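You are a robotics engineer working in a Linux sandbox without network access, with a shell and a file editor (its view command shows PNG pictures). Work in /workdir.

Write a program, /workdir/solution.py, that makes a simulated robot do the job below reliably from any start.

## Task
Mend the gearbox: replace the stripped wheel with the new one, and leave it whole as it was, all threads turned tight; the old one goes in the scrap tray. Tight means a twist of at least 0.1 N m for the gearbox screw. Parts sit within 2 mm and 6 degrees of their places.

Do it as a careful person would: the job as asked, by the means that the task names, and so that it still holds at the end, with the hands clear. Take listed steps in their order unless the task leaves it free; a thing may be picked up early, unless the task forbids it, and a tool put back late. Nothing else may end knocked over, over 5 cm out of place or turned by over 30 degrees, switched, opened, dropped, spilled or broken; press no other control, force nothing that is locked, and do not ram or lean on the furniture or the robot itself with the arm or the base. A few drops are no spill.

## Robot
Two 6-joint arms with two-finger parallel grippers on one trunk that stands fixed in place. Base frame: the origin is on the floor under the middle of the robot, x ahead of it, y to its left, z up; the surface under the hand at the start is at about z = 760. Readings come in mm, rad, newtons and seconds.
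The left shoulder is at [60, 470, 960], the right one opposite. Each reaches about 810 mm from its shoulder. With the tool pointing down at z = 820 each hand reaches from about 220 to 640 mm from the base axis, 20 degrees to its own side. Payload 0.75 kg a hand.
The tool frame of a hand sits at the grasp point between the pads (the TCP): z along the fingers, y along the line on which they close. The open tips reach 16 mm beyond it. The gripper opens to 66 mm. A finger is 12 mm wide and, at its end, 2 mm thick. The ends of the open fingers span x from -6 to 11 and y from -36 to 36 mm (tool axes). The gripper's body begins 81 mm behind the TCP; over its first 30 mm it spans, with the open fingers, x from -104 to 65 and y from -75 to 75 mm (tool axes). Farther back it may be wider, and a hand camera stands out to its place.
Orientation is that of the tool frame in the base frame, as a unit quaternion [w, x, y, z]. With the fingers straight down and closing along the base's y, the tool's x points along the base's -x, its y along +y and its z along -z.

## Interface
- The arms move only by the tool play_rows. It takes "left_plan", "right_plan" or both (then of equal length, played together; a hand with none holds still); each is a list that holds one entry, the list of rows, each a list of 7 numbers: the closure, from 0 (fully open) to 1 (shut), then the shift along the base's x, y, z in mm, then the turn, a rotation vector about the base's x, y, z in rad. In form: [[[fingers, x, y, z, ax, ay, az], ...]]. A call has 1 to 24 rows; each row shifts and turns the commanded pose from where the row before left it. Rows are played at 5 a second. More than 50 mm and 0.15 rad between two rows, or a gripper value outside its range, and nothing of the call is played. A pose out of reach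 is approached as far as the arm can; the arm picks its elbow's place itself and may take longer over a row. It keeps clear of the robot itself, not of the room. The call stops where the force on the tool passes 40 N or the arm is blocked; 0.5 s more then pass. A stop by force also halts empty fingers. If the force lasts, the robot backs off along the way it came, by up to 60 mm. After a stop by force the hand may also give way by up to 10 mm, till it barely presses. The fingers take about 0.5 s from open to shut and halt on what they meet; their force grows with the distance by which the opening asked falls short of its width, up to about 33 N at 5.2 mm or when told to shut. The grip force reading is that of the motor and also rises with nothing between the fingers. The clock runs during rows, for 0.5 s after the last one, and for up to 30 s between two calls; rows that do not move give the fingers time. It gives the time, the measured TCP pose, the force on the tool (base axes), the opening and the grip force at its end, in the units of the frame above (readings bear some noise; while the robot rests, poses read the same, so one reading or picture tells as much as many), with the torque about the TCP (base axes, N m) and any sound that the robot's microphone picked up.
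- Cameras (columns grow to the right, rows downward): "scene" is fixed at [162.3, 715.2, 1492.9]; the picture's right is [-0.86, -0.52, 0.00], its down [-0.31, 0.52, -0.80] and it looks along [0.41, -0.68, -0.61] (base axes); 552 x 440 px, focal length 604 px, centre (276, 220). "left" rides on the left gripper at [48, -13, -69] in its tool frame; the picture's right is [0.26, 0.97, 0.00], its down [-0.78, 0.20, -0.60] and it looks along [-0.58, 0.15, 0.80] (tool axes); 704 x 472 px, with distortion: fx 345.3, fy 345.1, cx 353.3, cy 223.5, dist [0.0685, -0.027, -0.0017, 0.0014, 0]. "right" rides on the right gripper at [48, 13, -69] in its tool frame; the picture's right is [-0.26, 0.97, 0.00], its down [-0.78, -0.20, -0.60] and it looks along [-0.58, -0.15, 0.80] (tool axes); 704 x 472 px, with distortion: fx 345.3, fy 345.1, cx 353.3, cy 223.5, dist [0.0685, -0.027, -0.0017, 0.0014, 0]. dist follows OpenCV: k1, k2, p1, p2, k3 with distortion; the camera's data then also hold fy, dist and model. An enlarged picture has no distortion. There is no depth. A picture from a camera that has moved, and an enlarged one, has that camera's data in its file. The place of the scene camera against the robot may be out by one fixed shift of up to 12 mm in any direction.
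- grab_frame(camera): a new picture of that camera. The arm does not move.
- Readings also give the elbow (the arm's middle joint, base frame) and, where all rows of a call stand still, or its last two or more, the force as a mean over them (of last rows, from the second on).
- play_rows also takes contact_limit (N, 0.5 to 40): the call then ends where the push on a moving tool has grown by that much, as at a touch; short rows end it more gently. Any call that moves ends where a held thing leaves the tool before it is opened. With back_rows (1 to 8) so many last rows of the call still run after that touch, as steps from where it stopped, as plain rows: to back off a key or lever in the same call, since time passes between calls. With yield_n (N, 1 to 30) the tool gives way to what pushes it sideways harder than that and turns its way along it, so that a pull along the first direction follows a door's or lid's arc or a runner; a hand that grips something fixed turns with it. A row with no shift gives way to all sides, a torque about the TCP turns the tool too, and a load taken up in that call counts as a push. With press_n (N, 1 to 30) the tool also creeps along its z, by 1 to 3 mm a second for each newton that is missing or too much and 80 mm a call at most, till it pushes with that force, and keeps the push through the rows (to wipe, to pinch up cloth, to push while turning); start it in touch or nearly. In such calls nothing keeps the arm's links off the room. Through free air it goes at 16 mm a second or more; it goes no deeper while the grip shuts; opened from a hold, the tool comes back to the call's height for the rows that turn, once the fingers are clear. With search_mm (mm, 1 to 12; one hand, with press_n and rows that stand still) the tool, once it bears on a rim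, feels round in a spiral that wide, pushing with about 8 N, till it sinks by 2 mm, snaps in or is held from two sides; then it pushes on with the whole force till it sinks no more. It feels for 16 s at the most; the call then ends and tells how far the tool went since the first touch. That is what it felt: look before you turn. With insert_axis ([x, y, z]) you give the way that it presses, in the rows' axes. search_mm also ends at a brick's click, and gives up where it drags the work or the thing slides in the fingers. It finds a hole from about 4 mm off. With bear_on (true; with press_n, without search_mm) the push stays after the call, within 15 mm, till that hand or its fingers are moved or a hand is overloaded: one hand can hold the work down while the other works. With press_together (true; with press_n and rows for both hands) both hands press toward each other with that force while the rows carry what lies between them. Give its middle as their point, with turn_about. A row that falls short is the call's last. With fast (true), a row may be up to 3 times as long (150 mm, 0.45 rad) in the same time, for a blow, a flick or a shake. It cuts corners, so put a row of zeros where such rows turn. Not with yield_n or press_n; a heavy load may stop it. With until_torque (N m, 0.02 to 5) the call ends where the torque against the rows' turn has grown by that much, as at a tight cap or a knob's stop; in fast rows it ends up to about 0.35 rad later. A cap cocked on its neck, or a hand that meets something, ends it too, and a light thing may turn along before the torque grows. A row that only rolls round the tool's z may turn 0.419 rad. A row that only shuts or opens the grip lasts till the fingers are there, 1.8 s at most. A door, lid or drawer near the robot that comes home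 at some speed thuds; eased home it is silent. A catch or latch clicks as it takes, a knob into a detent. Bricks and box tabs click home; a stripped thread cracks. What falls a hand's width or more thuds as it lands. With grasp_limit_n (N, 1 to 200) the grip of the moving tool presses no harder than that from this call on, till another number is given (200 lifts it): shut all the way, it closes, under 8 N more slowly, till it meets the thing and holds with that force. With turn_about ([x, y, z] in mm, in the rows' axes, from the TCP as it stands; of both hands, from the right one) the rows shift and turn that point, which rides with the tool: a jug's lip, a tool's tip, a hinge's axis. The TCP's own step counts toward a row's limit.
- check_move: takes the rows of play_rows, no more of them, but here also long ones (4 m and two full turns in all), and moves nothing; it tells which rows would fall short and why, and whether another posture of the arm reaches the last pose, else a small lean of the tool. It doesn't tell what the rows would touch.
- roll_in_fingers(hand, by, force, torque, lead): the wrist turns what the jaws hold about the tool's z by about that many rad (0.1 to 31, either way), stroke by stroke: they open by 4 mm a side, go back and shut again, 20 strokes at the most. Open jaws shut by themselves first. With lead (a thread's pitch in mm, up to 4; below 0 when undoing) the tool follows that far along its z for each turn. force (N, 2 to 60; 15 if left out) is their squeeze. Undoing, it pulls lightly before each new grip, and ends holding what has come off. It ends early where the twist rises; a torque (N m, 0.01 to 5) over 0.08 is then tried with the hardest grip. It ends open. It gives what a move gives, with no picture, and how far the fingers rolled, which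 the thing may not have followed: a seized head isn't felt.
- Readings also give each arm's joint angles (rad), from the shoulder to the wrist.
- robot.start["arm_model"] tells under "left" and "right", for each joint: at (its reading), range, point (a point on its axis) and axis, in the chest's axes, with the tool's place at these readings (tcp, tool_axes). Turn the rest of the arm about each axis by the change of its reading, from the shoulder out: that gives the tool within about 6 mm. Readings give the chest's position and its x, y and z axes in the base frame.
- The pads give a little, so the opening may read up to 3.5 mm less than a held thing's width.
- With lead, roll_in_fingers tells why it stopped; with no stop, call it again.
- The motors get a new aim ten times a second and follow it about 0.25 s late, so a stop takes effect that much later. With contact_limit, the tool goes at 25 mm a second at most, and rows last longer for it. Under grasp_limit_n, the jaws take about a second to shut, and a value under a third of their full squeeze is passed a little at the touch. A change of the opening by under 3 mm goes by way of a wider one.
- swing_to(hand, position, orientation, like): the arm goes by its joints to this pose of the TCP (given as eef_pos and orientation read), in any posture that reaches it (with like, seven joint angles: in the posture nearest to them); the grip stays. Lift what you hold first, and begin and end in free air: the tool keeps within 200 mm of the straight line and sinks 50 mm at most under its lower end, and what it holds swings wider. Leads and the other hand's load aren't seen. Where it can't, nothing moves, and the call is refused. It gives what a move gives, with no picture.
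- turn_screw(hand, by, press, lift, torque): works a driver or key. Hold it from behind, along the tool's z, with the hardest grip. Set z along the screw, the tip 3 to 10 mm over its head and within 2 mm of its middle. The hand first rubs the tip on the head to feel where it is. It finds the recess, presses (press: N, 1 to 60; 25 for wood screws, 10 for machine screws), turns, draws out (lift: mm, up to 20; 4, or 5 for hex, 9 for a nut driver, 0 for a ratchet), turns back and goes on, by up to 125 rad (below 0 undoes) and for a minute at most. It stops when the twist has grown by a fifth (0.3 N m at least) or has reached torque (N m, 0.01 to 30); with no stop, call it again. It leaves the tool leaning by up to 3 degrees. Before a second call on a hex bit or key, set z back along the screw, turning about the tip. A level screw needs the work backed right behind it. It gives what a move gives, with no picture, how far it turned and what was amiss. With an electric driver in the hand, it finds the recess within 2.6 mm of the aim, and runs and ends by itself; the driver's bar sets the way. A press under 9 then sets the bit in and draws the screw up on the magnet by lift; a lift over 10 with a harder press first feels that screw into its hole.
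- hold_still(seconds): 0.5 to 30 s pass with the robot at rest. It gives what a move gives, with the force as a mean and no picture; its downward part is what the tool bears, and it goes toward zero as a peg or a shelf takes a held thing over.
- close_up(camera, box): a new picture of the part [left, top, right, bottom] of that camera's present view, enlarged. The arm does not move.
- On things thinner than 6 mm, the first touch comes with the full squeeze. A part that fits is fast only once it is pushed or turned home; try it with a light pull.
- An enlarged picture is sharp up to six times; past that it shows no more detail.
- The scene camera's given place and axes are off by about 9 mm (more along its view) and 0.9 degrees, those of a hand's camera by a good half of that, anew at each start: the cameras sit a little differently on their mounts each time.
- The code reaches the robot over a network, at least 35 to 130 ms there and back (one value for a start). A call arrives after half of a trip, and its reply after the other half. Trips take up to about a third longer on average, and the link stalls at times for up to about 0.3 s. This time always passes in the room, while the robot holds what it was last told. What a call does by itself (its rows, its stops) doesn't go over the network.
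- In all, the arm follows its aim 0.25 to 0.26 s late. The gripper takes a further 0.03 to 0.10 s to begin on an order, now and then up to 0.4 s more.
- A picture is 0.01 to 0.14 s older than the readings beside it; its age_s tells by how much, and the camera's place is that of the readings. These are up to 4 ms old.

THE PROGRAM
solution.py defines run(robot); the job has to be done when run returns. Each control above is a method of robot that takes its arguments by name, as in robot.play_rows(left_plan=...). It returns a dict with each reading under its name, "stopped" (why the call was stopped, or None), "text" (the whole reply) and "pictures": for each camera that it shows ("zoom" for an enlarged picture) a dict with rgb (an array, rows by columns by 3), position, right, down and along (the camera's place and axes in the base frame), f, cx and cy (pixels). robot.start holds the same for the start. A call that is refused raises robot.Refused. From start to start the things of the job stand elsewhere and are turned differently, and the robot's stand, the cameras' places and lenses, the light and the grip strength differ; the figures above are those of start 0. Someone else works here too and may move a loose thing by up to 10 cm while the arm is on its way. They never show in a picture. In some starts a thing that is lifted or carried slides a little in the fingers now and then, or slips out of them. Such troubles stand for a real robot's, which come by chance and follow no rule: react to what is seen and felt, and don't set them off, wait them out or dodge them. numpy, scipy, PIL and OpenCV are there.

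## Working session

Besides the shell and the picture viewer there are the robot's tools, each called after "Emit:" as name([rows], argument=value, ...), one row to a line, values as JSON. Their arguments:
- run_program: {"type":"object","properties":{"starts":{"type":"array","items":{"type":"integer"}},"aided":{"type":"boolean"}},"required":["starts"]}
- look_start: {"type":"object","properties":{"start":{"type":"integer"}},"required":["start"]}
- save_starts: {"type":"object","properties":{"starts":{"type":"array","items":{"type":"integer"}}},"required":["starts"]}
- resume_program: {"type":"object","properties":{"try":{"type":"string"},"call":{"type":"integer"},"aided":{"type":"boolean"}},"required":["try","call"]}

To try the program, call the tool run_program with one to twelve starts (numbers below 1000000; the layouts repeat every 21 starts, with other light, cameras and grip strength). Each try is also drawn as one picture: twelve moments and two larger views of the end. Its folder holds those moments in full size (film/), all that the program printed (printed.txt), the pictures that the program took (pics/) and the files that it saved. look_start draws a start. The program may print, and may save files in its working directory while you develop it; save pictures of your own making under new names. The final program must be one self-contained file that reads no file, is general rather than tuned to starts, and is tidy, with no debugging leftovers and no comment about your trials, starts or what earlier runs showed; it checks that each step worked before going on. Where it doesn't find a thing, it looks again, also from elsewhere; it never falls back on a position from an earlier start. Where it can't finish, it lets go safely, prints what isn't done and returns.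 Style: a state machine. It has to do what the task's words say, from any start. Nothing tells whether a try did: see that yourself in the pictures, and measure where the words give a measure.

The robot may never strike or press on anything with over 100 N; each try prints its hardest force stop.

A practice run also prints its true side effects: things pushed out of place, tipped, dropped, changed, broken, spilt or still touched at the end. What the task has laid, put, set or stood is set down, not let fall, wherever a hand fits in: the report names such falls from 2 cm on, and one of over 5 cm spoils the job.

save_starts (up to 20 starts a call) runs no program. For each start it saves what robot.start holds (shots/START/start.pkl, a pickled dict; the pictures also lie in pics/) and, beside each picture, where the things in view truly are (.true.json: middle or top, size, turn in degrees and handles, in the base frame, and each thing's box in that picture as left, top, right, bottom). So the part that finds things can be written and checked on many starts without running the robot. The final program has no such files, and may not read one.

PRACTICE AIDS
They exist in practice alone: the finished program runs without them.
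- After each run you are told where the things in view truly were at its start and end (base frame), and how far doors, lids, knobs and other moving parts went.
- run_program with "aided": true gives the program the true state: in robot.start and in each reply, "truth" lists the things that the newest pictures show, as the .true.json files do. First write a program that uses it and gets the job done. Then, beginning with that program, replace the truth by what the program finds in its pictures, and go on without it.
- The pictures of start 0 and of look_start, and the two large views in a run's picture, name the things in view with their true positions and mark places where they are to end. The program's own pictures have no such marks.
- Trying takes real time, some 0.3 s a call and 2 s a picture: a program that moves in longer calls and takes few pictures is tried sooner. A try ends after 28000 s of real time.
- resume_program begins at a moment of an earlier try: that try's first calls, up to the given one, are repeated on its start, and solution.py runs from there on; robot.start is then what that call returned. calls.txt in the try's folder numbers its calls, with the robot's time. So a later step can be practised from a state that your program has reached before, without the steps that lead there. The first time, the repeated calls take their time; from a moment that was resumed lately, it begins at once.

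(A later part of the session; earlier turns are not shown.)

```bash
cd /workdir && cat src/g_states.py src/e_screws.py
```

```text
# ---------------------------------------------------------------- the state machine

class State(Enum):
    LOCATE = "find the gearbox"
    UNDO_SCREWS = "undo the screws"
    COVER_OFF = "take off the cover"
    RING_OFF = "take off the thrust ring"
    SCRAP_WHEEL = "put the stripped wheel in the scrap tray"
    WHEEL_ON = "fit the new wheel"
    RING_ON = "fit the thrust ring"
    COVER_ON = "fit the cover"
    DO_UP_SCREWS = "turn the screws tight"
    CLEAR = "take the hands away"
    DONE = "done"


TRIES = 7


class Job:
    """Each state does its step, checks it and names the next; after a Trouble it is entered afresh."""

    def __init__(self, robot):
        self.bench = Bench(robot)
        self.left, self.right = self.bench.arms["left"], self.bench.arms["right"]
        self.state = State.LOCATE
        self.failures = Counter()
        self.screws, self.undone, self.tight = [], set(), set()

    def run(self):
        while self.state is not State.DONE:
            try:
                self.state = self.step()
            except (Trouble, self.bench.robot.Refused) as trouble:
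                print(f"{self.state.value}: {trouble}")
                self.failures[self.state] += 1
                self.bench.let_go()
                if self.failures[self.state] == TRIES:
                    return self.give_up()
        print("The gearbox is mended.")

    def step(self):
        return getattr(self, self.state.name.lower())()

    def give_up(self):
        states = list(State)
        print("Not done: " + "; ".join(state.value for state in states[states.index(self.state):-1]))
        try:
            self.bench.use(None)
        except (Trouble, self.bench.robot.Refused) as trouble:
            print(f"{State.CLEAR.value}: {trouble}")

    def locate(self):
        bench = self.bench
        bench.locate_kit(self.failures[State.LOCATE])
        cover = bench.find(COVER, self.left)
        yaw = EAR_BEARING + wrapped(2 * (yaw_of(cover) - EAR_BEARING)) / 2
        bench.gearbox = frame(cover[:3, 3] * [1, 1, 0], UP * yaw)
        places = carry(bench.gearbox, [(EAR_RADIUS, 0, 0), (-EAR_RADIUS, 0, 0)])
        self.screws = [Screw(bench.nearest_arm(place), place) for place in places]
        return State.UNDO_SCREWS

    def undo_screws(self):
        for screw in sorted(self.screws, key=lambda screw: screw.arm is self.left):
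            if screw not in self.undone:
                self.bench.use(screw.arm)
                screw.undo()
                self.undone.add(screw)
        return State.COVER_OFF

    def take_off(self, part):
        bench, arm = self.bench, self.left
        if norm(bench.find_ready(part, arm)[:2, 3]) < 70:
            yaw = yaw_of(bench.gearbox)
            place = bench.free_place(part, yaw + np.array([0.0, 0.4, 0.8]))
            bench.take(arm, part, place, arm.azimuth(np.zeros(3)) + yaw_of(place) - yaw)
            bench.lay_down(place)
            if norm(bench.find(part, arm)[:2, 3]) < 70:
                raise Trouble(f"the {part.name} is still on the gearbox")

    def cover_off(self):
        self.bench.find(NEW_WHEEL, self.left)
        self.take_off(COVER)
        return State.RING_OFF

    def ring_off(self):
        self.take_off(RING)
        return State.SCRAP_WHEEL

    def scrap_wheel(self):
        bench, arm = self.bench, self.right
        bench.find(TRAY, arm)
        bench.find_ready(OLD_WHEEL, arm)
        bench.take(arm, OLD_WHEEL, bench.tray_floor(), np.pi / 2)
        bench.lay_down(bench.tray_floor())
        wheel, tray = bench.find(OLD_WHEEL, arm), bench.find(TRAY, arm)
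        if np.abs(carry(inv(tray), wheel[:3, 3])).max() > 18 or tilt_of(wheel) > 0.15:
            raise Trouble("the stripped wheel does not lie in the tray")
        return State.WHEEL_ON

    def fit(self, part):
        bench, arm = self.bench, self.left
        if not self.is_seated(part):
            bench.find_ready(part, arm)
            bench.take(arm, part, bench.seat(part), arm.azimuth(np.zeros(3)))
            bench.insert(bench.seat(part))
            if not self.is_seated(part):
                raise Trouble(f"the {part.name} does not sit in its place")

    def is_seated(self, part):
        bench = self.bench
        if part is COVER and norm(bench.places[COVER][:2, 3]) < 20:
            return bench.is_seated(part, bench.look_at(self.left, UP * 50))
        return bench.is_seated(part, bench.open_gearbox(self.left))

    def wheel_on(self):
        self.fit(NEW_WHEEL)
        return State.RING_ON

    def ring_on(self):
        self.fit(RING)
        return State.COVER_ON

    def cover_on(self):
        self.fit(COVER)
        return State.DO_UP_SCREWS

    def do_up_screws(self):
        for screw in sorted(self.screws, key=lambda screw: screw.arm is self.right):
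            if screw not in self.tight:
                self.bench.use(screw.arm)
                screw.run_in()
                screw.tighten()
                self.tight.add(screw)
        return State.CLEAR

    def clear(self):
        self.bench.use(None)
        return State.DONE


def run(robot):
    Job(robot).run()


# ---------------------------------------------------------------- a screw, turned between the fingertips

TURN = 2 * np.pi
THREAD = 6.0  # mm that a screw travels from tight to free, one a turn
HEAD_TOP, HEAD_WIDTH = 46.8, 9.7
PAUSE, HOVER = 4.0, 15.0  # the fingertips pause so far above the ear, and hover so far above that
WIDE, NARROW = 22.0, 14.5
SHORT_STROKE = 0.95
BRISK, SLOW = 0.4, 0.05  # rad a row


def arc(first, last, pace=BRISK):
    return np.linspace(first, last, int(abs(last - first) / pace) + 2)[1:]


class Screw:
    """One of the cover's screws. Once undone, it stays hanging in the cover's ear."""

    def __init__(self, arm, place):
        self.arm, self.place, self.azimuth = arm, place * [1, 1, 0], arm.azimuth(place)
        self.top, self.angle = HEAD_TOP, None
        self.choose_stance()

    def choose_stance(self):
        """The least lean that reaches the screw, and the roll angles at which the fingers have room to open."""
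        for self.lean in np.radians(np.arange(0, 14, 0.5)):
            if self.arm.reaches(self.pose(0), bend=0.58):
                break
        else:
            raise Trouble("a screw is out of reach")
        self.angles = [angle for angle in np.linspace(-2.9, 2.9, 117)
                       if abs(np.sin(self.azimuth + angle - bearing(self.place))) < 0.48]

    def pose(self, angle, height=PAUSE):
        """The tool round the head at a roll angle, with its fingertips that high over the cover's ear."""
        point = self.place + UP * (EAR_TOP + height + 5)
        return hand_pose(point, self.azimuth, self.lean, angle, grip=(2.5, 0, TIP_Z - 5))

    def span(self, angle):
        """The angles at which to grip and to let go, for a stroke of that angle or as near it as can be."""
        return min(((first, last) for first in self.angles for last in self.angles),
                   key=lambda pair: abs(pair[1] - pair[0] - angle) + 0.01 * abs(sum(pair)))

    def sight_head(self):
        """A close view, and the middle of the head's top if it is as high as reckoned."""
        guess = frame(self.place + UP * self.top)
        view = self.arm.look_closely(guess[:3, 3], 150)
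        votes, head = view.likely_places(HEAD, guess, 8, 0.15, 1)[0]
        if votes < 0.25:
            raise Trouble("a screw's head is not to be seen")
        return view, head[:3, 3]

    def rise(self):
        """Find the head from two sides; tells how far it stands above its seat."""
        arm, across, total = self.arm, [], 0
        for roll in (-1.45, 1.45)[::1 if arm.joints[ROLL] < 0 else -1]:
            arm.travel(self.pose(roll), gap=30, above=HOVER + 3)
            view, point = self.sight_head()
            ray = point - view.pose[:3, 3]
            across.append(np.eye(3) - np.outer(ray, ray) / (ray @ ray))
            total = total + across[-1] @ point
        top = np.linalg.solve(sum(across), total)
        if norm(across[-1] @ (top - point)) > 1.5 or not -2 < top[2] - HEAD_TOP < THREAD + 4:
            raise Trouble("two views of a screw disagree")
        self.place, self.top, self.angle = top * [1, 1, 0], top[2], None
        self.choose_stance()
        return self.top - HEAD_TOP

    def lift_off(self):
        """The path on which the fingers open wide and leave the head."""
        return [WIDE, WIDE] + [self.arm.nudged(self.arm.joints, UP * height) for height in (8, 18)]

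    def hover(self, angle):
        """Bring the open fingers over the head at that angle and see where it is. Gives the look of its recess."""
        arm = self.arm
        if self.angle is None:
            arm.travel(self.pose(angle), gap=WIDE, above=HOVER)
        else:
            goal = arm.nudged(arm.joints_for(self.pose(angle)), UP * HOVER)
            arm.go(self.lift_off() + [goal + np.eye(6)[ROLL] * (roll - goal[ROLL])
                                      for roll in arc(arm.joints[ROLL], goal[ROLL])])
        arm.swing_to(arm.joints)
        view, top = self.sight_head()
        if norm(top[:2] - self.place[:2]) > 4:
            raise Trouble("a screw is not where it was")
        self.place, self.angle = self.place + 0.7 * (top * [1, 1, 0] - self.place), angle
        gray = view.from_above(top, 2.9, 0.1)[0].mean(axis=2)
        return cv2.GaussianBlur(gray, None, 1) - cv2.GaussianBlur(gray, None, 6)

    def grip(self):
        """Come down wide round the head, narrow the fingers, stand them on the cover's ear and shut them."""
        arm, target = self.arm, self.pose(self.angle, 0)
        for depth in (2.5, 4, 4, 4, 4):
            arm.come_down(self.pose(self.angle), HOVER, within=(2.2, 1.8, 3.2))
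            arm.go([NARROW, arm.edge_to(target, press=depth)])
            if arm.is_at(target, within=(3, 2.5, 2.2 + 4 * self.lean)):
                arm.set_gap(0)
                if abs(arm.gap - HEAD_WIDTH) < 1.8:
                    return
            arm.go(self.lift_off())
        raise Trouble("the fingers get no hold of a screw's head")

    def stroke(self, last, pace=BRISK):
        """From the hover: grip the head and turn it to that angle. Tells whether the fingers stayed on it."""
        arm, first = self.arm, self.angle
        self.grip()
        head = carry(inv(arm.tool), self.place + UP * self.top) * [1, 0, 1]
        arm.trace([arm.rolled(angle, head) for angle in arc(0, last - first, pace)])
        self.top = np.clip(self.top + (last - first) / TURN, HEAD_TOP, HEAD_TOP + THREAD)
        self.angle = last
        return arm.gap > HEAD_WIDTH - 1.8

    def turn(self, turns):
        """Turn by about so many turns, outward if above 0."""
        left = turns * TURN
        while left * np.sign(turns) > 1.2:
            first, last = self.span(left)
            self.hover(first)
            self.stroke(last)
            left -= last - first
        if self.angle is not None:
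            self.arm.go(self.lift_off())

    def undo(self):
        for _ in range(4):
            left = THREAD - self.rise()
            if left < 1.8:
                return self.turn(max(left, 0) + 0.8)
            self.turn(left + 0.2)
        raise Trouble("a screw does not come out")

    def run_in(self):
        """Turn the screw in till about a turn or less is left."""
        for _ in range(4):
            turns = min(self.rise() - 0.7, THREAD - 0.5)
            if turns < 0.9:
                return
            self.turn(-turns)
        raise Trouble("a screw does not go in")

    def tighten(self):
        """Short strokes, till the fingers at full squeeze slip round the standing head; then slow ones."""
        first, last = self.span(-SHORT_STROKE)
        before, slips = self.hover(first), 0
        for _ in range(24):
            kept = self.stroke(last)
            after = self.hover(first)
            still = cv2.matchTemplate(before, after[4:-4, 4:-4], cv2.TM_CCOEFF_NORMED).max() > 0.85
            before, slips = after, slips + kept if still else 0
            if slips == 2:
                break
        else:
            raise Trouble("a screw keeps turning")
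        for _ in range(3):
            self.stroke(last, SLOW)
            self.hover(first)
        if self.rise() > 1.8:
            raise Trouble("a screw is stuck above its seat")
```

```bash
cd /workdir && cat src/c_models.py src/a_geometry.py
```

```text
# ---------------------------------------------------------------- the kit and the fingers
# Kit frame: origin on the board's face under the gearbox shaft, x across the board, z up.

BOARD_MIDDLE, BOARD_SIZE = np.array([39.8, -19.9, 0.0]), (259.2, 638.6)
BOARD_THICKNESS = 12.0
TRAY_PLACE = np.array([95.0, -270.0, 4.0])
SCREWDRIVER = (-30.0, -252.0)
EAR_BEARING, EAR_RADIUS, EAR_TOP = np.radians(55), 55.0, 42.5
FIXTURES = [(0, 0, 66), (105, 120, 10), (70, 228, 5)]  # x, y and radius of what stands on the free half of the board
TIP_Z = 16.0
# What rises from the board and behind it, as upright tubes: x, y, inner radius, outer radius, height.
SKYLINE = np.array([(0, 0, 41.8, 46, 40), (0, 0, 0, 12, 42), (0, 0, 0, 5, 52), (*SCREWDRIVER, 0, 24, 98),
                    *[(side * 31.5, side * 45, 0, 9, 40) for side in (-1, 1)],
                    *[(52, y, 0, 26, 58) for y in (-70, -105, -140)], (2195, 0, 0, 2000, 120)])
# Points on the gripper's body and on its camera, in the tool frame.
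PALM = np.vstack([box(np.linspace(-104, 65, 9), np.linspace(-75, 75, 9), (-81,)), box((35, 65), (-30, 30), (-55,))])


def board_shape():
    shape = Shape().rectangle(BOARD_MIDDLE, BOARD_SIZE, (1, -1), 7)
    for y in (-175, -130):
        shape.circle((-45, y, 14.7), 8, (0, 1), 20).circle((-45, y, 14.7), 2.8, (-1, -1), 8)
    shape.circle((105, 120, 11.8), 9, (0, 1), 20)
    for angle in np.radians([185, 100.1]):
        shape.rectangle(54.25 * heading(angle) + 8.6 * UP, (11.5, 15.8), (0, 1), 2.5, angle)
    for x in (15.8, 87.9):
        shape.rectangle((x, -125, 31.8), (10, 29.9), (0, 1), 3)
    shape.rectangle((52.8, -180.2, 31.8), (20.2, 10.2), (0, 1), 3)
    shape.solid([(52 + 30 * np.cos(a), y, 31 + 30 * np.sin(a)) for a in np.arange(16) * np.pi / 8 for y in (-165, -40)])
    shape.solid(drum(0, 0, 0, 42, 46), drum(0, 0, 42, 53, 40)).solid(drum(0, 0, 53, 70, 13))
    for side in (-1, 1):
        shape.solid(drum(*(side * EAR_RADIUS * heading(EAR_BEARING))[:2], 0, 47, 11))
    shape.solid(drum(*SCREWDRIVER, 0, 30, 13), drum(*SCREWDRIVER, 50, 98, 24))
    return shape.solid(box(TRAY_PLACE[0] + np.array([-53, 53]), TRAY_PLACE[1] + np.array([-55, 55]), (0, 26)))


def finger_shape(gap):
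    """The outlines of both fingers as the hand's camera sees them, in the tool frame."""
    shape = Shape()
    for side in (-1, 1):
        mirror, tip = np.array([1, side, 1]), np.array([0, gap / 2, TIP_Z])
        for start, end, out, count in (((9.01, 1.59, 0), (13.04, 11.93, -22), (0, 1, 1), 24),
                                       ((-0.97, 0, 0), (9.01, 0, 0), (0, -1, 0), 16),
                                       ((-0.97, 0, 0), (-15.41, 4, -40), (0, -1, 0), 24)):
            shape.line(mirror * (tip + start), mirror * (tip + end), mirror * out, (-1, -1), count)
    return shape


def finger_solids(gap):
    solids = []
    for side in (-1, 1):
        ys = side * (gap / 2 + np.array([0, 1.6, 3, 24, 52]))
        solids.append(np.vstack([box((-1, 9), ys[:2], (TIP_Z,)), box((-18, 17.5), ys[2:4], (-30,))]))
        solids.append(np.vstack([box((-18, 17.5), ys[2::2], (-25,)), box((-28, 22), ys[2::2], (-50,))]))
    return solids


def finger_points(gap):
    return np.vstack([box((-1 - 0.36 * back, 9 + 0.19 * back), np.array([-1, 1]) * y, (TIP_Z - back,))
                      for back in range(0, 66, 5) for y in (gap / 2, gap / 2 + 1.6 + 0.47 * back)])


def clearance(points):
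    """How far these points stay off the skyline."""
    distance = norm(points[:, None, :2] - SKYLINE[:, :2], axis=2)
    aside = np.maximum(np.where(SKYLINE[:, 2] > 0, SKYLINE[:, 2] - distance, -np.inf), distance - SKYLINE[:, 3])
    return np.maximum(aside, points[:, 2:] - SKYLINE[:, 4]).min()


def housing_shape():
    """The open gearbox, in a frame under its shaft whose x axis points at a screw."""
    shape = Shape().circle(40 * UP, 45.75, (0, 0), 64).circle(40 * UP, 41.8, (0, 0), 48)
    shape.circle(52.2 * UP, 3.4, (0, 0), 12).circle(50 * UP, 5.05, (0, 0), 16)
    for side in (-1, 1):
        boss = (side * EAR_RADIUS, 0, 39.6)
        shape.circle(boss, 8.8, (0, 0), 12, arc=np.array([-1.2, 1.2]) + (side < 0) * np.pi)
        shape.circle(boss, 2.95, (-1, -1), 12)
    return shape


def cover_shape():
    shape = Shape().circle(18.2 * UP, 39.8, (0, 0), 64).circle(35.3 * UP, 12.3, (0, 0), 24)
    for side in (-1, 1):
        shape.circle(9 * UP, 45.7, (0, 0), 32, arc=np.array([0.2, np.pi - 0.2]) + (side < 0) * np.pi)
        shape.circle((side * EAR_RADIUS, 0, 8.8), 8.8, (0, 0), 20, arc=np.array([-1.9, 1.9]) + (side < 0) * np.pi)
    return shape.solid(drum(0, 0, 9, 18.2, 39.8)).solid(drum(0, 0, 18, 35.3, 14))


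def wheel_shape():
    shape = Shape().circle(13.9 * UP, 30.25, (-1, -1), 72).circle(27.5 * UP, 5.3, (-1, -1), 20)
    return shape.circle(27.5 * UP, 11.95, (0, 0), 28).solid(drum(0, 0, 14, 27.5, 12))


def ring_shape():
    shape = Shape().circle(4.5 * UP, 15, (0, 0), 48).circle(4.7 * UP, 5.7, (0, 0), 20)
    return shape.circle(0.4 * UP, 15, (0, 0), 32).solid(drum(0, 0, 0, 4.5, 13.6))


def head_shape():
    """A screw's head, in a frame on its top."""
    return Shape().circle(0 * UP, 4.5, (0, 0), 40).circle(-UP, 5.5, (0, 0), 32).circle(0 * UP, 3.25, (0, 0), 20)


@dataclass(frozen=True, eq=False)
class Part:
    """A loose thing, in a frame under its middle."""
    name: str
    shape: Shape
    face: np.ndarray  # points at which its colour shows
    colour: str
    radius: float = 0.0
    footprint: tuple = ()  # x and radius of discs that cover it
    height: float = 0.0
    tips: float = 0.0  # how high the fingertips stand when they hold it
    width: float = 0.0  # between the fingers
    seat: float = 0.0  # height of its bottom in the gearbox
    entry: float = 0.0  # how far above the seat it first meets the gearbox
    round: bool = True  # whether its yaw is of no account


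BOARD, HOUSING, HEAD = board_shape(), housing_shape(), head_shape()
COVER = Part("cover", cover_shape(), hoop(27, 18), "dark", 46, ((0, 46), (-EAR_RADIUS, 10), (EAR_RADIUS, 10)),
             height=35, tips=21, width=27, seat=34, entry=12, round=False)
RING = Part("thrust ring", ring_shape(), hoop(10.5, 5), "brass", 15, ((0, 22),),
            height=5, tips=-0.5, width=28.5, seat=42, entry=10)
WHEEL = dict(radius=31, footprint=((0, 37),), height=28, tips=15.5, width=22.8, seat=14, entry=38)
OLD_WHEEL = Part("stripped wheel", wheel_shape(), hoop(21, 14), "tan", **WHEEL)
NEW_WHEEL = Part("new wheel", wheel_shape(), hoop(21, 14), "light", **WHEEL)
TRAY = Part("scrap tray", Shape().rectangle(22 * UP, (104, 109.5), (1, 1), 3), hoop(47, 12), "red", height=22)
"""Mend the gearbox: swap its stripped wheel for the new one, and screw the cover down again.

The hands' cameras match a model of the kit's board, which tells each arm where it truly is. The
screws are turned between the fingertips and stay hanging in the cover. Every part is looked for
before it is taken, and looked at again once it is in its place. Lengths are in mm, angles in rad.
"""
from collections import Counter
from copy import copy
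from dataclasses import dataclass
from enum import Enum
from itertools import product

import cv2
import numpy as np
from scipy.ndimage import gaussian_filter1d
from scipy.spatial.transform import Rotation

inv = np.linalg.inv
norm = np.linalg.norm
UP = np.array([0.0, 0.0, 1.0])


# ---------------------------------------------------------------- rigid frames

def frame(place=(0, 0, 0), turn=(0, 0, 0)):
    """4 x 4 frame from a place and a rotation vector."""
    result = np.eye(4)
    result[:3, :3] = cv2.Rodrigues(np.array(turn, float))[0]
    result[:3, 3] = place
    return result


def slanted_frames(numbers):
    """Many frames at once; each row holds the place, a turn about a level axis, and the yaw."""
    frames = np.tile(np.eye(4), (len(numbers), 1, 1))
    slant, yaw = (Rotation.from_rotvec(numbers[:, 3:] * axes) for axes in ((1, 1, 0), (0, 0, 1)))
    frames[:, :3, :3], frames[:, :3, 3] = (slant * yaw).as_matrix(), numbers[:, :3]
    return frames


def turn_of(matrix):
    return Rotation.from_matrix(matrix[:3, :3]).as_rotvec()


def twist(pose):
    return np.r_[pose[:3, 3], turn_of(pose)]


def step_between(start, end):
    """Shift and turn, in the parent's axes, that take one frame to the other."""
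    return np.r_[end[:3, 3] - start[:3, 3], turn_of(end[:3, :3] @ start[:3, :3].T)]


def stepped(pose, step):
    result = frame(turn=step[3:]) @ pose
    result[:3, 3] = pose[:3, 3] + step[:3]
    return result


def raised(pose, height):
    return frame((0, 0, height)) @ pose


def carry(pose, points):
    return np.asarray(points, float) @ pose[:3, :3].T + pose[:3, 3]


def heading(angle):
    return np.array([np.cos(angle), np.sin(angle), 0.0])


def bearing(vector):
    return np.arctan2(vector[1], vector[0])


def yaw_of(pose):
    return bearing(pose[:3, 0])


def tilt_of(pose):
    return np.arccos(min(pose[2, 2], 1))


def wrapped(angle):
    return (angle + np.pi) % (2 * np.pi) - np.pi


def slopes(function, at, step=1e-4):
    """Value and Jacobian of a function."""
    value = function(at)
    return value, np.column_stack([(function(at + step * e) - value) / step for e in np.eye(len(at))])
```

```bash
cd /workdir && cat src/d_arm.py
```

```text
# ---------------------------------------------------------------- one arm with its camera

class Trouble(Exception):
    """A step did not work out."""


JOINTS = [0, 1, 3, 4, 5, 6]
TOOL_DOWN = np.diag([-1.0, 1.0, -1.0, 1.0])
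FULL_GAP = 66.0
TIP = np.array([4.0, 0.0, TIP_Z])
TRAVEL_HEIGHT = 135.0
DEAD_BAND = np.array([4.5, 13, 10, 4, 3, 5]) * 1e-3
SAG = np.array([1, 19, 9, 0, 1, 1]) * 1e-3
USUAL_LEAD = np.outer([-1, 1], DEAD_BAND) - SAG
SHOULDER, ELBOW, ROLL = 1, 2, 5
FINE = [SHOULDER, 3, 4]  # the joints that make small moves well
EARLY = [0, ELBOW, 3, ROLL]  # the joints that come home before the hand goes down
READING_WEIGHT = (0.0005 / np.array([.15, .15, .15, .001, .001, .001])) ** 2
# What is unknown about an arm: joint offsets, the camera's seat on the hand, the kit's pose.
OFFSETS, MOUNT, KIT = slice(0, 6), slice(6, 12), slice(12, 18)
DOUBT = np.array([.015, .015, .02, .04, .035, .05, 5, 5, 8, .008, .008, .008, 25, 25, 5, .005, .005, .05])
SCATTER = np.array([.3, .3, .3, .002, .002, .002])


def camera_pose(picture):
    axes = np.column_stack([picture["right"], picture["down"], picture["along"]])
    return frame(picture["position"], turn_of(axes))


class Arm:
    """Moves one hand to poses in the kit frame; pictures of the board teach it where it truly is."""

    def __init__(self, robot, name):
        self.robot, self.name, self.side = robot, name, 1 if name == "left" else -1
        start, model = robot.start, robot.start["arm_model"][name]
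        chest = np.array(start["chest position"], float)
        self.zero = np.array(model["at"])[JOINTS]
        self.limits = np.array(model["range"])[JOINTS]
        self.pivots = np.array(model["point"])[JOINTS] + chest
        self.axes = np.array([axis / norm(axis) for axis in np.array(model["axis"])[JOINTS]])
        self.home = frame(np.array(model["tcp"]) + chest, turn_of(np.array(model["tool_axes"]).T))
        self.take(start)
        self.aim, self.opening = self.read, FULL_GAP
        self.first_picture = start["pictures"][name]
        self.given_mount = inv(self.read) @ camera_pose(self.first_picture)
        self.lead = USUAL_LEAD.copy()
        self.forget()

    def forget(self):
        """Drop all that pictures have taught; till the kit is found, its frame is that of the base."""
        self.rough_kit = np.eye(4)
        self.errors, self.covariance = np.zeros(18), np.diag(DOUBT ** 2)
        self.sightings = []

    # -- kinematics

    def take(self, reply):
        w, x, y, z = reply[self.name + "_orientation"]
        self.reply = reply
        self.read = frame(reply[self.name + "_eef_pos"], Rotation.from_quat([x, y, z, w]).as_rotvec())
        self.gap = reply[self.name + "_finger_gap"]
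        coarse = np.array(reply[self.name + "_joint angles"])[JOINTS]
        tool, jacobian = self.forward(coarse)
        weighted = jacobian.T * READING_WEIGHT
        miss = step_between(tool, self.read)
        self.joints = coarse + np.linalg.solve(weighted @ jacobian + np.eye(6), weighted @ miss)

    def forward(self, joints):
        """The tool's pose as it would be read, and its Jacobian."""
        link, pivots, axes = np.eye(4), [], []
        for pivot, axis, angle in zip(self.pivots, self.axes, joints - self.zero):
            pivots.append(carry(link, pivot))
            axes.append(link[:3, :3] @ axis)
            joint = frame(turn=axis * angle)
            joint[:3, 3] = pivot - joint[:3, :3] @ pivot
            link = link @ joint
        tool = link @ self.home
        return tool, np.c_[np.cross(axes, tool[:3, 3] - np.array(pivots)), axes].T

    def solve(self, read, joints):
        scale = np.array([1, 1, 1, 200, 200, 200])
        for _ in range(40):
            tool, jacobian = self.forward(joints)
            miss, jacobian = step_between(tool, read) * scale, jacobian * scale[:, None]
            if np.abs(miss).max() < 0.002:
                break
            change = np.linalg.solve(jacobian.T @ jacobian + 4 * np.eye(6), jacobian.T @ miss)
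            joints = joints + change * min(1, 0.3 / np.abs(change).max())
            joints[ELBOW] = max(joints[ELBOW], 0.1)
        return joints

    def base(self, errors):
        """The base frame as seen from the kit."""
        return inv(self.rough_kit @ frame(errors[KIT][:3], errors[KIT][3:]))

    def mount(self, errors):
        return self.given_mount @ frame(errors[MOUNT][:3], errors[MOUNT][3:])

    def true_tool(self, joints, errors):
        return self.base(errors) @ self.forward(joints + errors[OFFSETS])[0]

    def true_camera(self, joints, errors):
        return self.true_tool(joints, errors) @ self.mount(errors)

    @property
    def tool(self):
        return self.true_tool(self.joints, self.errors)

    @property
    def shoulder(self):
        return carry(self.base(self.errors), self.pivots[1])

    def joints_for(self, tool):
        """Joint readings that put the tool at a pose in the kit frame."""
        goal = inv(self.base(self.errors)) @ tool
        outward = bearing(goal[:3, 3] - self.pivots[1])
        swing = wrapped(outward - bearing(self.home[:3, 3] - self.pivots[1])) * self.axes[0, 2]
        roll = wrapped(outward - bearing(goal[:3, 1]) + np.pi / 2) * (self.axes[5] @ self.home[:3, 2])
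        guess = np.array([self.zero[0] + swing, 0.7, 1.1, 0.0, 1.3, roll])
        return self.solve(goal, guess) - self.errors[OFFSETS]

    def nudged(self, joints, shift):
        """These joints with the fingertips shifted a little by shoulder and wrist; a stretched elbow sticks."""
        slope = slopes(lambda at: carry(self.true_tool(at, self.errors), TIP), joints)[1]
        return joints + np.linalg.solve(slope[:, FINE], shift) @ np.eye(6)[FINE]

    def rolled(self, angle, pivot):
        """Joints that turn the tool about a point in its frame, counter-clockwise from above, and bear down lightly."""
        joints = self.joints.copy()
        joints[ROLL] -= angle * (self.axes[ROLL] @ self.home[:3, 2])
        joints = self.nudged(joints, carry(self.tool - self.true_tool(joints, self.errors), pivot))
        joints[SHOULDER] = self.joints[SHOULDER] + 0.006
        return joints

    def reaches(self, tool, bend):
        joints = self.joints_for(tool)
        within = np.all((joints > self.limits[:, 0] + 0.11) & (joints < self.limits[:, 1] - 0.11))
        return within and joints[ELBOW] > bend

    def azimuth(self, point):
        return bearing(np.asarray(point) - self.shoulder)

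    def distance(self, point):
        return norm((np.asarray(point) - self.shoulder)[:2])

    def least_lean(self, poses_at):
        """The least outward lean of the fingers with which the arm comfortably reaches the poses for that lean."""
        for lean in np.radians(np.arange(10, 46, 2.5)):
            if all(self.reaches(pose, bend=0.8 - 0.5 * lean) for pose in poses_at(lean)):
                return lean
        raise Trouble(f"the {self.name} arm does not reach there")

    # -- motion

    def play(self, steps, gap=None):
        """Command read poses, and finger gaps (plain numbers), one after the other. Tells why it stopped, if so."""
        rows, last = [], self.aim
        self.opening = self.opening if gap is None else gap
        for step in steps:
            self.opening, pose = (step, last) if np.isscalar(step) else (self.opening, step)
            way = step_between(last, pose)
            count = int(max(norm(way[:3]) / 45, norm(way[3:]) / 0.42, norm(np.cross(way[3:], pose[:3, 2])) / 0.14)) + 1
            rows += [[float(np.clip(1 - self.opening / FULL_GAP, 0, 1)), *(way / count).tolist()]] * count
            last = pose
        for first in range(0, len(rows), 24):
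            batch = rows[first:first + 24]
            fast = any(norm(row[4:]) > 0.148 for row in batch)
            self.take(self.robot.play_rows(**{self.name + "_plan": [batch]}, fast=fast))
            if self.reply["stopped"]:
                self.aim = self.forward(self.joints + self.lead.mean(axis=0))[0]
                return self.reply["stopped"]
        self.aim = last
        return None

    def trace(self, path, gap=None, learn=0.0):
        """Move along a path of joints; each joint's command leads it by what its friction takes."""
        commands, here, last_way = [], self.joints, np.zeros(6)
        middle, half = self.lead.mean(axis=0), (self.lead[1] - self.lead[0]) / 2
        for joints in path:
            if np.isscalar(joints):
                commands.append(joints)
                continue
            way = np.clip((joints - here) / 0.005, -1, 1)
            way = np.where((np.abs(way) < 1) & (way * last_way >= 0) & last_way.any(), last_way, way)
            if np.abs(way - last_way).max() > 0.9:
                commands.append(self.forward(here + middle + 0.8 * half * way)[0])
            commands.append(self.forward(joints + middle + half * way)[0])
            here, last_way = joints, way
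        stopped = self.play(commands, gap)
        if learn and not stopped and here[ELBOW] > 0.3:
            miss = np.clip(here - self.joints, -0.01, 0.01) * (np.abs(last_way) == 1)
            self.lead += learn * miss * (0.8 + 0.2 * np.outer([-1, 1], last_way))
            self.lead = np.clip(self.lead, USUAL_LEAD - 0.02, USUAL_LEAD + 0.02)
        return stopped

    def swing_to(self, joints):
        """Go to these joints by an absolute order, after which the commanded pose is known exactly."""
        joints = joints + self.lead.mean(axis=0)
        aim = self.forward(joints)[0]
        x, y, z, w = Rotation.from_matrix(aim[:3, :3]).as_quat().tolist()
        try:
            self.take(self.robot.swing_to(hand=self.name, position=aim[:3, 3].tolist(), orientation=[w, x, y, z],
                                          like=np.insert(joints, 2, 0).tolist()))
        except self.robot.Refused:
            return
        self.aim = aim
        if self.reply["stopped"]:
            self.aim = self.forward(self.joints + self.lead.mean(axis=0))[0]
            raise Trouble(f"the {self.name} arm was stopped: {self.reply['stopped']}")

    def set_gap(self, gap):
        self.play([gap])

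    def lifted(self, joints, height):
        """These joints with the shoulder raised till the tool is at least that high."""
        joints = joints.copy()
        for _ in range(4):
            tool = self.true_tool(joints, self.errors)
            joints[SHOULDER] -= max(height - tool[2, 3], 0) / norm((tool[:3, 3] - self.shoulder)[:2])
        return joints

    def travel(self, tool, gap=None, above=0.0):
        """Go to a pose, or a little above it, by way of the free air over the kit."""
        begin, goal, here = self.joints, self.nudged(self.joints_for(tool), UP * above), self.tool
        height = min(TRAVEL_HEIGHT, max(here[2, 3], tool[2, 3] + above) + norm((tool - here)[:2, 3]) / 2)
        count = int(np.abs((goal - begin) * [14, 14, 10, 9, 9, 3]).max()) + 1
        over = [self.lifted(begin + (goal - begin) * k / count, height) for k in range(count + 1)]
        if here[2, 3] < height - 15:
            self.go(over[:1])
        self.swing_to(self.joints)
        self.go(over[1:] + [goal], gap=gap, learn=0.6)

    def go(self, path, **options):
        stopped = self.trace(path, **options)
        if stopped:
            raise Trouble(f"the {self.name} arm was stopped: {stopped}")

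    def glide(self, *tools, **options):
        """Go through these poses in straight lines."""
        self.go([self.joints_for(tool) for tool in tools], **options)

    def miss(self, tool):
        """The way from the fingertips to where they are in that pose."""
        return carry(tool, TIP) - carry(self.tool, TIP)

    def run_up(self, tool, rise):
        """A path that comes straight down on a pose, each joint always from the same side."""
        goal = self.joints_for(tool)
        above = self.nudged(goal, UP * rise)
        aside = above.copy()
        aside[EARLY] -= 0.012
        return [aside, above, goal]

    def is_at(self, tool, within):
        """Whether the fingertips are within so many mm of that pose, along each of the tool's axes."""
        return np.all(np.abs(self.miss(tool) @ tool[:3, :3]) < within)

    def come_down(self, tool, rise, within):
        """Come down, if need be again and again, till the tool is at a pose; each time the joints' leads improve."""
        back_up, lead = [], self.lead.copy()
        for _ in range(12):
            self.go(back_up + self.run_up(tool, rise), learn=0.4)
            if self.is_at(tool, within):
                return
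            if self.miss(tool)[2] < -9:
                break
            back_up = [self.nudged(self.joints, UP * rise)]
        self.lead = lead
        raise Trouble(f"the {self.name} hand does not get down to its place")

    def edge_to(self, tool, press=0.0):
        """The joints for a short last way to a pose; the shoulder goes on by so many mm, to bear on what is there."""
        joints = self.nudged(self.joints, self.miss(tool))
        joints[SHOULDER] += press / self.distance(tool[:3, 3])
        return joints

    def rest_pose(self):
        point = carry(self.base(self.errors), (310, self.side * 340, 1040))
        return hand_pose(point, self.azimuth(point))

    # -- looking

    def picture(self, box_=None):
        if box_ is None:
            return self.robot.grab_frame(camera=self.name)["pictures"][self.name]
        return self.robot.close_up(camera=self.name, box=box_)["pictures"]["zoom"]

    def view_of(self, picture):
        view = View(picture, self.true_camera(self.joints, self.errors))
        view.hide(finger_solids(self.gap), self.tool)
        return view

    def look(self):
        """A new view, after the board in it has corrected the arm's idea of where it is."""
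        view = self.view_of(self.picture())
        self.sight_board(view)
        return view

    def look_closely(self, point, width):
        """An enlarged view of so many pixels' width round a point."""
        whole = View(self.first_picture, self.true_camera(self.joints, self.errors))
        half = whole.size * width / whole.size[0] / 2
        middle = np.clip(whole.project(point)[0], half, whole.size - half)
        return self.view_of(self.picture(np.r_[middle - half, middle + half].astype(int).tolist()))

    def sight_fingers(self, pictures):
        """Find the camera's seat from the open fingers, which stay dark while all else passes by."""
        brightest = dict(pictures[0], rgb=np.max([picture["rgb"] for picture in pictures], axis=0))
        view = View(brightest, self.given_mount)
        fit = Fit([view], finger_shape(FULL_GAP), np.eye(4), DOUBT[MOUNT], pivot=view.pose, starts=200,
                  reaches=(60, 40, *WIDE_SEARCH))
        if fit.share < 0.85:
            return False
        self.learn(None, inv(fit.pose) @ view.pose, fit.information, SCATTER / 3)
        return True

    def sight_board(self, view):
        """Match the board in the present view, and learn from that where the arm is."""
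        view.pose = self.true_camera(self.joints, self.errors)
        slope = slopes(lambda errors: twist(inv(view.pose) @ self.true_camera(self.joints, errors)), self.errors)[1]
        spread = np.linalg.cholesky(slope @ self.covariance @ slope.T + np.diag((2 * SCATTER) ** 2))
        doubt = norm(spread[:3]) + 300 * norm(spread[3:])
        starts = int(np.clip(5 * doubt - 20, 1, 200))
        fit = Fit([view], BOARD, np.eye(4), spread, pivot=view.pose, starts=starts,
                  reaches=WIDE_SEARCH if starts > 1 else (8, 5))
        if fit.count < 30 or fit.share < 0.5 or norm(fit.deviation) > 5.5:
            return False
        self.learn(self.joints, inv(fit.pose) @ view.pose, fit.information, SCATTER)
        view.pose = self.true_camera(self.joints, self.errors)
        return True

    def learn(self, joints, camera, information, scatter):
        """Add a measured camera pose (on the hand, if there are no joints) and refit the arm's errors."""
        root = inv(np.linalg.cholesky(inv(information + 1e-6 * np.eye(6)) + np.diag(scatter ** 2)))
        self.sightings.append((joints, inv(camera), root))

        def misses(errors):
            return np.concatenate([errors / DOUBT] + [
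                root @ twist(back @ (self.mount(errors) if at is None else self.true_camera(at, errors)))
                for at, back, root in self.sightings])

        for _ in range(2):
            miss, slope = slopes(misses, self.errors)
            self.covariance = inv(slope.T @ slope)
            self.errors = self.errors - self.covariance @ slope.T @ miss


def hand_pose(point, azimuth, lean=0.0, roll=0.0, grip=(0, 0, 0)):
    """The tool pose with its point `grip` at `point`, the fingers leaning out along the azimuth."""
    leaning = frame(point, UP * azimuth) @ frame(turn=(0, -lean, 0))
    return leaning @ frame(turn=UP * roll) @ TOOL_DOWN @ frame(-np.array(grip, float))


def grasp_pose(point, azimuth, lean):
    """The tool pose that holds a thing upright over a point, the fingertips' lower corner level with it."""
    x = np.interp(lean, (-1.05, -0.5, 0, 0.6, 1.05), (-8, 1.5, 2.5, 7.3, 15))
    lowest = max((corner - x) * np.sin(lean) for corner in (-1, 9))
    return hand_pose(point + UP * lowest, azimuth, lean, grip=(x, 0, TIP_Z))


def find_board(views, height):
    """The kit's rough pose in the base frame: a grey plate on the light table, a red tray in its corner."""
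    grid, middle, reach = 6.0, np.array([430.0, 0.0, height]), 64
    plate, red = 0, 0
    for view in views:
        image, valid = view.from_above(middle, 720, grid)
        gray = image.mean(axis=2) / np.percentile(view.gray, 90)
        is_red = image[..., 0] > 1.8 * image[..., 1] + 10
        plate = plate + valid * np.where(gray < 0.6, 1.0, -1.0) * (gray > 0.1)
        red = red + valid * is_red * 1.0
    y, x = np.mgrid[-reach:reach + 1, -reach:reach + 1] * grid
    best = (-np.inf, None)
    for yaw in np.arange(90) * np.pi / 45:
        local = np.stack([x, y, 0 * x], axis=2) @ frame(turn=UP * yaw)[:3, :3]
        beyond = (np.abs(local[..., :2]) - np.array(BOARD_SIZE) / 2).max(axis=2)
        tray = np.abs(local + BOARD_MIDDLE - TRAY_PLACE)[..., :2].max(axis=2) < 60
        layers = ((plate, np.where(beyond < 0, 1.0, -1.0 * (beyond < 40))), (red, 4.0 * tray))
        score = sum(cv2.matchTemplate(a.astype(np.float32), b.astype(np.float32), cv2.TM_CCORR) for a, b in layers)
        _, peak, _, (column, row) = cv2.minMaxLoc(score)
        if peak > best[0]:
            centre = middle + [(column + reach) * grid - 720, (row + reach) * grid - 720, 0]
            best = (peak, frame(centre, UP * yaw) @ frame(-BOARD_MIDDLE))
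    return best[1]
```

```bash
cd /workdir && cat src/b_vision.py
```

```text
# ---------------------------------------------------------------- shapes and pictures

# Logarithms of red to green, of green to blue, and of the brightness against the picture's light parts.
COLOURS = {"light": (0, 0, -0.6), "dark": (0, 0, -1.6), "tan": (0.21, 0.37, -1.0), "brass": (0.22, 0.8, -0.8),
           "red": (0.85, 0, -1.2)}


class Shape:
    """Points on the edges of a thing, and the convex solids with which it hides what lies lower.

    A point's contrast is +1 where the thing is brighter than what lies outside the edge, -1 where
    it is darker, 0 where it may be either; the first holds where the edge is seen from outside.
    """

    def __init__(self):
        self.points, self.along, self.out = np.zeros((3, 0, 3))
        self.contrast = np.zeros((0, 2))
        self.solids = []

    def edge(self, points, along, out, contrast):
        points = np.asarray(points, float)
        self.points = np.vstack([self.points, points])
        self.along = np.vstack([self.along, np.broadcast_to(along, points.shape)])
        self.out = np.vstack([self.out, np.broadcast_to(out, points.shape)])
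        self.contrast = np.vstack([self.contrast, np.broadcast_to(contrast, (len(points), 2))])
        return self

    def line(self, start, end, out, contrast, count):
        start, end = np.array(start, float), np.array(end, float)
        share = (np.arange(count)[:, None] + 0.7) / (count + 0.4)
        return self.edge(start + share * (end - start), (end - start) / norm(end - start), out, contrast)

    def circle(self, centre, radius, contrast, count, arc=(0, 2 * np.pi)):
        out = np.array([heading(a) for a in arc[0] + (np.arange(count) + 0.5) / count * (arc[1] - arc[0])])
        return self.edge(centre + radius * out, np.cross(UP, out), out, contrast)

    def rectangle(self, centre, size, contrast, spacing, angle=0.0):
        for side in range(4):
            out, along = heading(angle + side * np.pi / 2), heading(angle + (side + 1) * np.pi / 2)
            middle, half = centre + out * size[side % 2] / 2, along * (size[1 - side % 2] / 2 - 0.8)
            self.line(middle - half, middle + half, out, contrast, int(2 * norm(half) / spacing) + 1)
        return self

    def solid(self, *points):
        self.solids.append(np.vstack(points))
        return self


def hoop(radius, z):
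    return np.array([UP * z + radius * heading(angle) for angle in np.arange(16) * np.pi / 8])


def drum(x, y, bottom, top, radius):
    return np.vstack([hoop(radius, bottom), hoop(radius, top)]) + (x, y, 0)


def box(xs, ys, zs):
    return np.array([(x, y, z) for x in xs for y in ys for z in zs], float)


def edge_directions(rgb):
    """Per pixel, the cosine and sine of twice the direction of the gradient; both fade where there is no edge."""
    image = cv2.GaussianBlur(rgb, None, 1.0)
    gx, gy = (cv2.Sobel(image, -1, k, 1 - k, scale=1 / 8) / (image + 20) for k in (1, 0))
    power = (gx * gx + gy * gy).mean(axis=2) + 0.015 ** 2
    return (gx * gx - gy * gy).mean(axis=2) / power, (2 * gx * gy).mean(axis=2) / power


class View:
    """A picture, the pose of its camera, and the parts of it that something hides."""

    def __init__(self, picture, pose):
        self.rgb = picture["rgb"].astype(np.float32)
        self.gray = self.rgb.mean(axis=2)
        self.focal = np.array([picture["f"], picture.get("fy", picture["f"])])
        self.centre = np.array([picture["cx"], picture["cy"]]) - 0.5
        self.distortion = picture.get("dist", np.zeros(5))
        self.size = np.array(self.gray.shape[::-1])
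        self.pose = pose
        self.hidden = np.zeros(self.gray.shape, np.uint8)

    def pixels(self, local):
        x, y = (local[:, :2] / np.maximum(local[:, 2:], 1)).T
        k1, k2, p1, p2 = self.distortion[:4]
        r2 = np.minimum(x * x + y * y, 2.2)
        gain = 1 + k1 * r2 + k2 * r2 * r2
        bent = np.c_[x * gain + 2 * p1 * x * y + p2 * (r2 + 2 * x * x),
                     y * gain + 2 * p2 * x * y + p1 * (r2 + 2 * y * y)]
        return bent * self.focal + self.centre

    def project(self, points):
        return self.pixels(carry(inv(self.pose), np.reshape(points, (-1, 3))))

    def outline(self, points):
        local = carry(inv(self.pose), points)
        pixels = np.clip(self.pixels(local[local[:, 2] > 3]), -1e4, 1e4)
        return cv2.convexHull(pixels.astype(np.int32)) if len(pixels) > 2 else None

    def hide(self, solids, pose, margin=4):
        for solid in solids:
            hull = self.outline(carry(pose, solid))
            if hull is not None:
                cv2.fillConvexPoly(self.hidden, hull, 1)
                cv2.polylines(self.hidden, [hull], True, 1, 2 * margin)

    def in_red(self):
        """This view with edges only where red meets another colour."""
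        view, (red, green, _) = copy(self), self.rgb.transpose(2, 0, 1)
        view.gray = 255 * np.clip(3 * (red - green) / (red + green + 10), 0, 1)
        return view

    def shows(self, points):
        local = carry(inv(self.pose), points)
        pixels = self.pixels(local)
        inside = (local[:, 2] > 10) & np.all((pixels > 4) & (pixels < self.size - 5), axis=1)
        column, row = np.clip(pixels, 0, self.size - 1).astype(int).T
        return inside & (self.hidden[row, column] == 0)

    def in_sight(self, shape, pose):
        """Which edge points of the shape neither it nor the fingers hide."""
        points = carry(pose, shape.points)
        seen, pixels = self.shows(points), self.project(points)
        for solid in shape.solids:
            hull = self.outline(carry(pose, solid))
            if hull is not None and len(hull) > 2:
                corners = hull[:, 0].astype(float)
                sides = np.roll(corners, -1, axis=0) - corners
                normals = np.c_[sides[:, 1], -sides[:, 0]] / norm(sides, axis=1)[:, None]
                outside = (pixels @ normals.T - (corners * normals).sum(axis=1)).max(axis=1) > 2
                seen &= outside | (shape.points[:, 2] > solid[:, 2].max() - 0.5)
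        return seen

    def from_above(self, centre, half, grid):
        """The picture laid on a level plane (rows along y, columns along x), and where it holds."""
        steps = np.arange(-half, half + grid / 2, grid)
        x, y = np.meshgrid(steps, steps)
        points = np.c_[x.ravel(), y.ravel(), np.zeros(x.size)] + centre
        pixels = self.project(points).astype(np.float32).reshape(*x.shape, 2)
        return cv2.remap(self.rgb, pixels, None, cv2.INTER_LINEAR), self.shows(points).reshape(x.shape)

    def colour_misses(self, rgb, name):
        """How far these values lie from a named colour; most of the picture is grey and serves as the standard."""
        hue, usual = (-np.diff(np.log(values + 5)) for values in (rgb, self.rgb[::4, ::4].reshape(-1, 3)))
        brightness = np.log((rgb.mean(axis=-1, keepdims=True) + 5) / (np.percentile(self.rgb.mean(axis=2), 90) + 5))
        features = np.concatenate([hue - np.median(usual, axis=0), brightness], axis=-1)
        return norm((features - COLOURS[name]) * (1, 1, 0.2), axis=-1)

    def colour(self, points):
        """The name of the colour at these points."""
        column, row = self.project(points[self.shows(points)]).round().astype(int).T
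        if not len(row):
            return None
        return min(COLOURS, key=lambda name: self.colour_misses(np.median(self.rgb[row, column], axis=0), name))

    def votes(self, shape, pose, half, grid):
        """How well the edges agree with the shape at each level shift of its pose (rows along y)."""
        points, out = carry(pose, shape.points) - pose[:3, 3], shape.out @ pose[:3, :3].T
        steps, rim = int(half / grid), int(np.abs(points[:, :2]).max() / grid) + 2
        levels = np.round(points[:, 2] / grid)
        total = np.zeros((2 * steps + 1,) * 2, np.float32)
        for level in np.unique(levels):
            image, valid = self.from_above(pose[:3, 3] + UP * level * grid, (steps + rim) * grid, grid)
            cosine, sine = (valid * layer for layer in edge_directions(image))
            for point, (x, y, _) in zip(points[levels == level], out[levels == level]):
                column, row = np.round(point[:2] / grid).astype(int) + rim
                window = np.s_[row:row + len(total), column:column + len(total)]
                total += (x * x - y * y) * cosine[window] + 2 * x * y * sine[window]
        return total / len(points)

    def likely_places(self, shape, pose, half, grid, count):
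        """The best few poses for a shape within a level square, each with its share of the votes."""
        votes, places = self.votes(shape, pose, half, grid), []
        for _ in range(count):
            _, peak, _, spot = cv2.minMaxLoc(votes)
            places.append((peak, frame(np.r_[(np.array(spot) - len(votes) // 2) * grid, 0]) @ pose))
            cv2.circle(votes, spot, 12, -1, -1)
        return places

    def likeness(self, part, poses, layers):
        """For many poses at once: how well edge directions and colour (the three layers) agree with the part."""
        local = inv(self.pose) @ poses

        def pixels(points):
            return self.pixels((points @ local[:, :3, :3].transpose(0, 2, 1) + local[:, None, :3, 3]).reshape(-1, 3))

        def sampled(spots):
            column, row = np.clip(spots + 0.5, 0, self.size - 1).astype(int).T
            return layers[row, column].T

        few = slice(None, None, len(part.shape.points) // 40)
        spots = pixels(part.shape.points[few])
        dx, dy = (pixels((part.shape.points + 0.1 * part.shape.along)[few]) - spots).T
        cosine, sine, _ = sampled(spots)
        edges = ((dy * dy - dx * dx) * cosine - 2 * dx * dy * sine) / (dx * dx + dy * dy + 1e-12)
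        colour = sampled(pixels(part.face[::2]))[2]
        facing = -(local[:, :3, 2] * local[:, :3, 3]).sum(axis=1) / norm(local[:, :3, 3], axis=1)
        edges, colour = (values.reshape(len(poses), -1).mean(axis=1) for values in (edges, colour))
        return edges * colour * np.clip(3 * facing - 1, 0, 1)

    def likely_slants(self, part, point, half):
        """The best few poses, at any slant and height, for a part within a square: drawn by lot, then bred."""
        colour = np.exp(-(self.colour_misses(cv2.GaussianBlur(self.rgb, None, 1.0), part.colour) / 0.2) ** 2)
        layers = (np.dstack([*edge_directions(self.rgb), colour]) * (self.hidden == 0)[..., None]).astype(np.float32)
        layers[[0, -1]] = layers[:, [0, -1]] = 0
        random = np.random.default_rng(0)
        lots = random.uniform(-1, 1, (60000, 6)) * [half, half, 30, 0.9, 0.9, np.pi] + [*point[:2], 15, 0, 0, 0]
        lots[:, 2] += part.radius * np.sin(norm(lots[:, 3:5], axis=1))
        for blur, count in ((6, 600), (4, 300), (3, 150), (2, 60)):
            likeness = self.likeness(part, slanted_frames(lots), cv2.GaussianBlur(layers, None, blur))
            best = lots[np.argsort(-likeness)[:count]]
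            lots = np.tile(best, (12000 // count, 1))
            lots += random.normal(size=lots.shape) * [0.5, 0.5, 0.8, 0.02, 0.02, 0.05] * blur
        distinct = []
        for lot in best:
            if all(norm((lot - other) * [1, 1, 0.5, 40, 40, 0]) > 8 for other in distinct):
                distinct.append(lot)
        return slanted_frames(np.array(distinct[:8]))

    def edge_offsets(self, shape, pose, chosen, reach):
        """For each chosen edge point: how far off the picture's edge lies, and along which normal."""
        points = carry(pose, shape.points[chosen])
        along, out = shape.along[chosen] @ pose[:3, :3].T, shape.out[chosen] @ pose[:3, :3].T
        pixels = self.project(points)
        tangent = self.project(points + 0.05 * along) - pixels
        tangent /= norm(tangent, axis=1)[:, None] + 1e-12
        normal = np.c_[tangent[:, 1], -tangent[:, 0]]
        normal *= np.sign(((self.project(points + 0.05 * out) - pixels) * normal).sum(axis=1))[:, None]
        facing = ((self.pose[:3, 3] - points) * out).sum(axis=1) > 0
        contrast = np.where(facing, *shape.contrast[chosen].T)[:, None]
        pitch = max(0.5, reach / 20)
        steps = np.arange(-np.ceil(reach / pitch) - 4, np.ceil(reach / pitch) + 5) * pitch
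        across = pixels[:, None] + steps[None, :, None] * normal[:, None]
        profile = sum(cv2.remap(self.gray, (across + side * tangent[:, None]).astype(np.float32), None,
                                cv2.INTER_LINEAR, borderMode=cv2.BORDER_REPLICATE) for side in (-1.2, 0, 1.2))
        fall = -gaussian_filter1d(profile, max(0.8 / pitch, 1), axis=1, order=1) / pitch
        fall = np.where(contrast == 0, np.abs(fall), fall * contrast) / (profile.mean(axis=1)[:, None] + 60)
        before, here, after = fall[:, 2:-4], fall[:, 3:-3], fall[:, 4:-2]
        peaks = np.where((here >= before) & (here > after) & (here > 0.012), np.minimum(here, 0.1), 0)
        best = (peaks * np.exp(-(steps[3:-3] / reach) ** 2)).argmax(axis=1)
        a, b, c, strength = (v[np.arange(len(best)), best] for v in (before, here, after, peaks))
        offset = steps[3:-3][best] + 0.5 * pitch * (a - c) / np.minimum(a - 2 * b + c, -1e-9)
        return points, normal, np.where(strength > 0, offset, 1e3), np.minimum(strength / 0.04, 1)


WIDE_SEARCH = (24, 16, 10, 6)


class Fit:
    """Lays a shape on the edges in some views.

    The shape is sought about a pose; it may move by spread @ (six unit normal numbers), a shift
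    and a turn in the frame of the pivot.
    """

    def __init__(self, views, shape, pose, spread, pivot=None, starts=1, reaches=(8, 5)):
        self.views, self.shape = views, shape
        self.guess, self.spread = pose, np.diag(spread) if np.ndim(spread) == 1 else spread
        self.pivot = pose if pivot is None else pivot
        random = np.random.default_rng(0)
        seeds = [np.zeros(6)] + [random.normal(0, 0.9, 6) for _ in range(starts - 1)]
        tries = [self.descend(seed, reaches) for seed in seeds]
        tries.sort(key=lambda t: -t[0])
        tries = [self.descend(t[1], (min(reaches[-1], 5), 3, 2, 2)) for t in tries[:4]]
        self.score, self.deviation, self.information, self.count, self.share = max(tries, key=lambda t: t[0])
        self.step = self.spread @ self.deviation
        self.pose = self.moved(self.deviation)

    def moved(self, deviation):
        step = self.spread @ deviation
        return self.pivot @ frame(step[:3], step[3:]) @ inv(self.pivot) @ self.guess

    def misses(self, pose, reach):
        """Distances to the pictures' edges, their weights, and their slopes against a step."""
        rows = [np.zeros((0, 8))]
        for view in self.views:
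            chosen = view.in_sight(self.shape, pose)
            if not chosen.any():
                continue
            zoom = np.sqrt(view.focal[0] / 345)
            points, normal, offset, weight = view.edge_offsets(self.shape, pose, chosen, reach * zoom)
            local = carry(inv(view.pose), points)
            pull = np.c_[normal, -(normal * local[:, :2]).sum(axis=1) / local[:, 2]] * view.focal[0] / local[:, 2:]
            pull = pull @ view.pose[:3, :3].T @ self.pivot[:3, :3] / zoom
            rows.append(np.c_[offset / zoom, weight, pull, np.cross(carry(inv(self.pivot), points), pull)])
        rows = np.vstack(rows)
        return rows[:, 0], rows[:, 1], rows[:, 2:]

    def descend(self, deviation, reaches):
        for reach in reaches:
            offset, weight, slope = self.misses(self.moved(deviation), reach)
            change, scaled, left = np.zeros(6), slope @ self.spread, offset
            for width in (reach / 2, reach / 3, reach / 4, reach / 4):
                near = weight / (1 + (left / width) ** 2) ** 2
                gain = near / (1.5 * width) ** 2
                change = np.linalg.solve(scaled.T * gain @ scaled + np.eye(6), scaled.T * gain @ offset - deviation)
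                left = offset - scaled @ change
            deviation = deviation + change
        count = int((np.abs(left) < 1).sum())
        score = near.sum() - 0.25 * len(near) - deviation @ deviation
        return score, deviation, slope.T * gain @ slope, count, count / max(len(left), 1)
```

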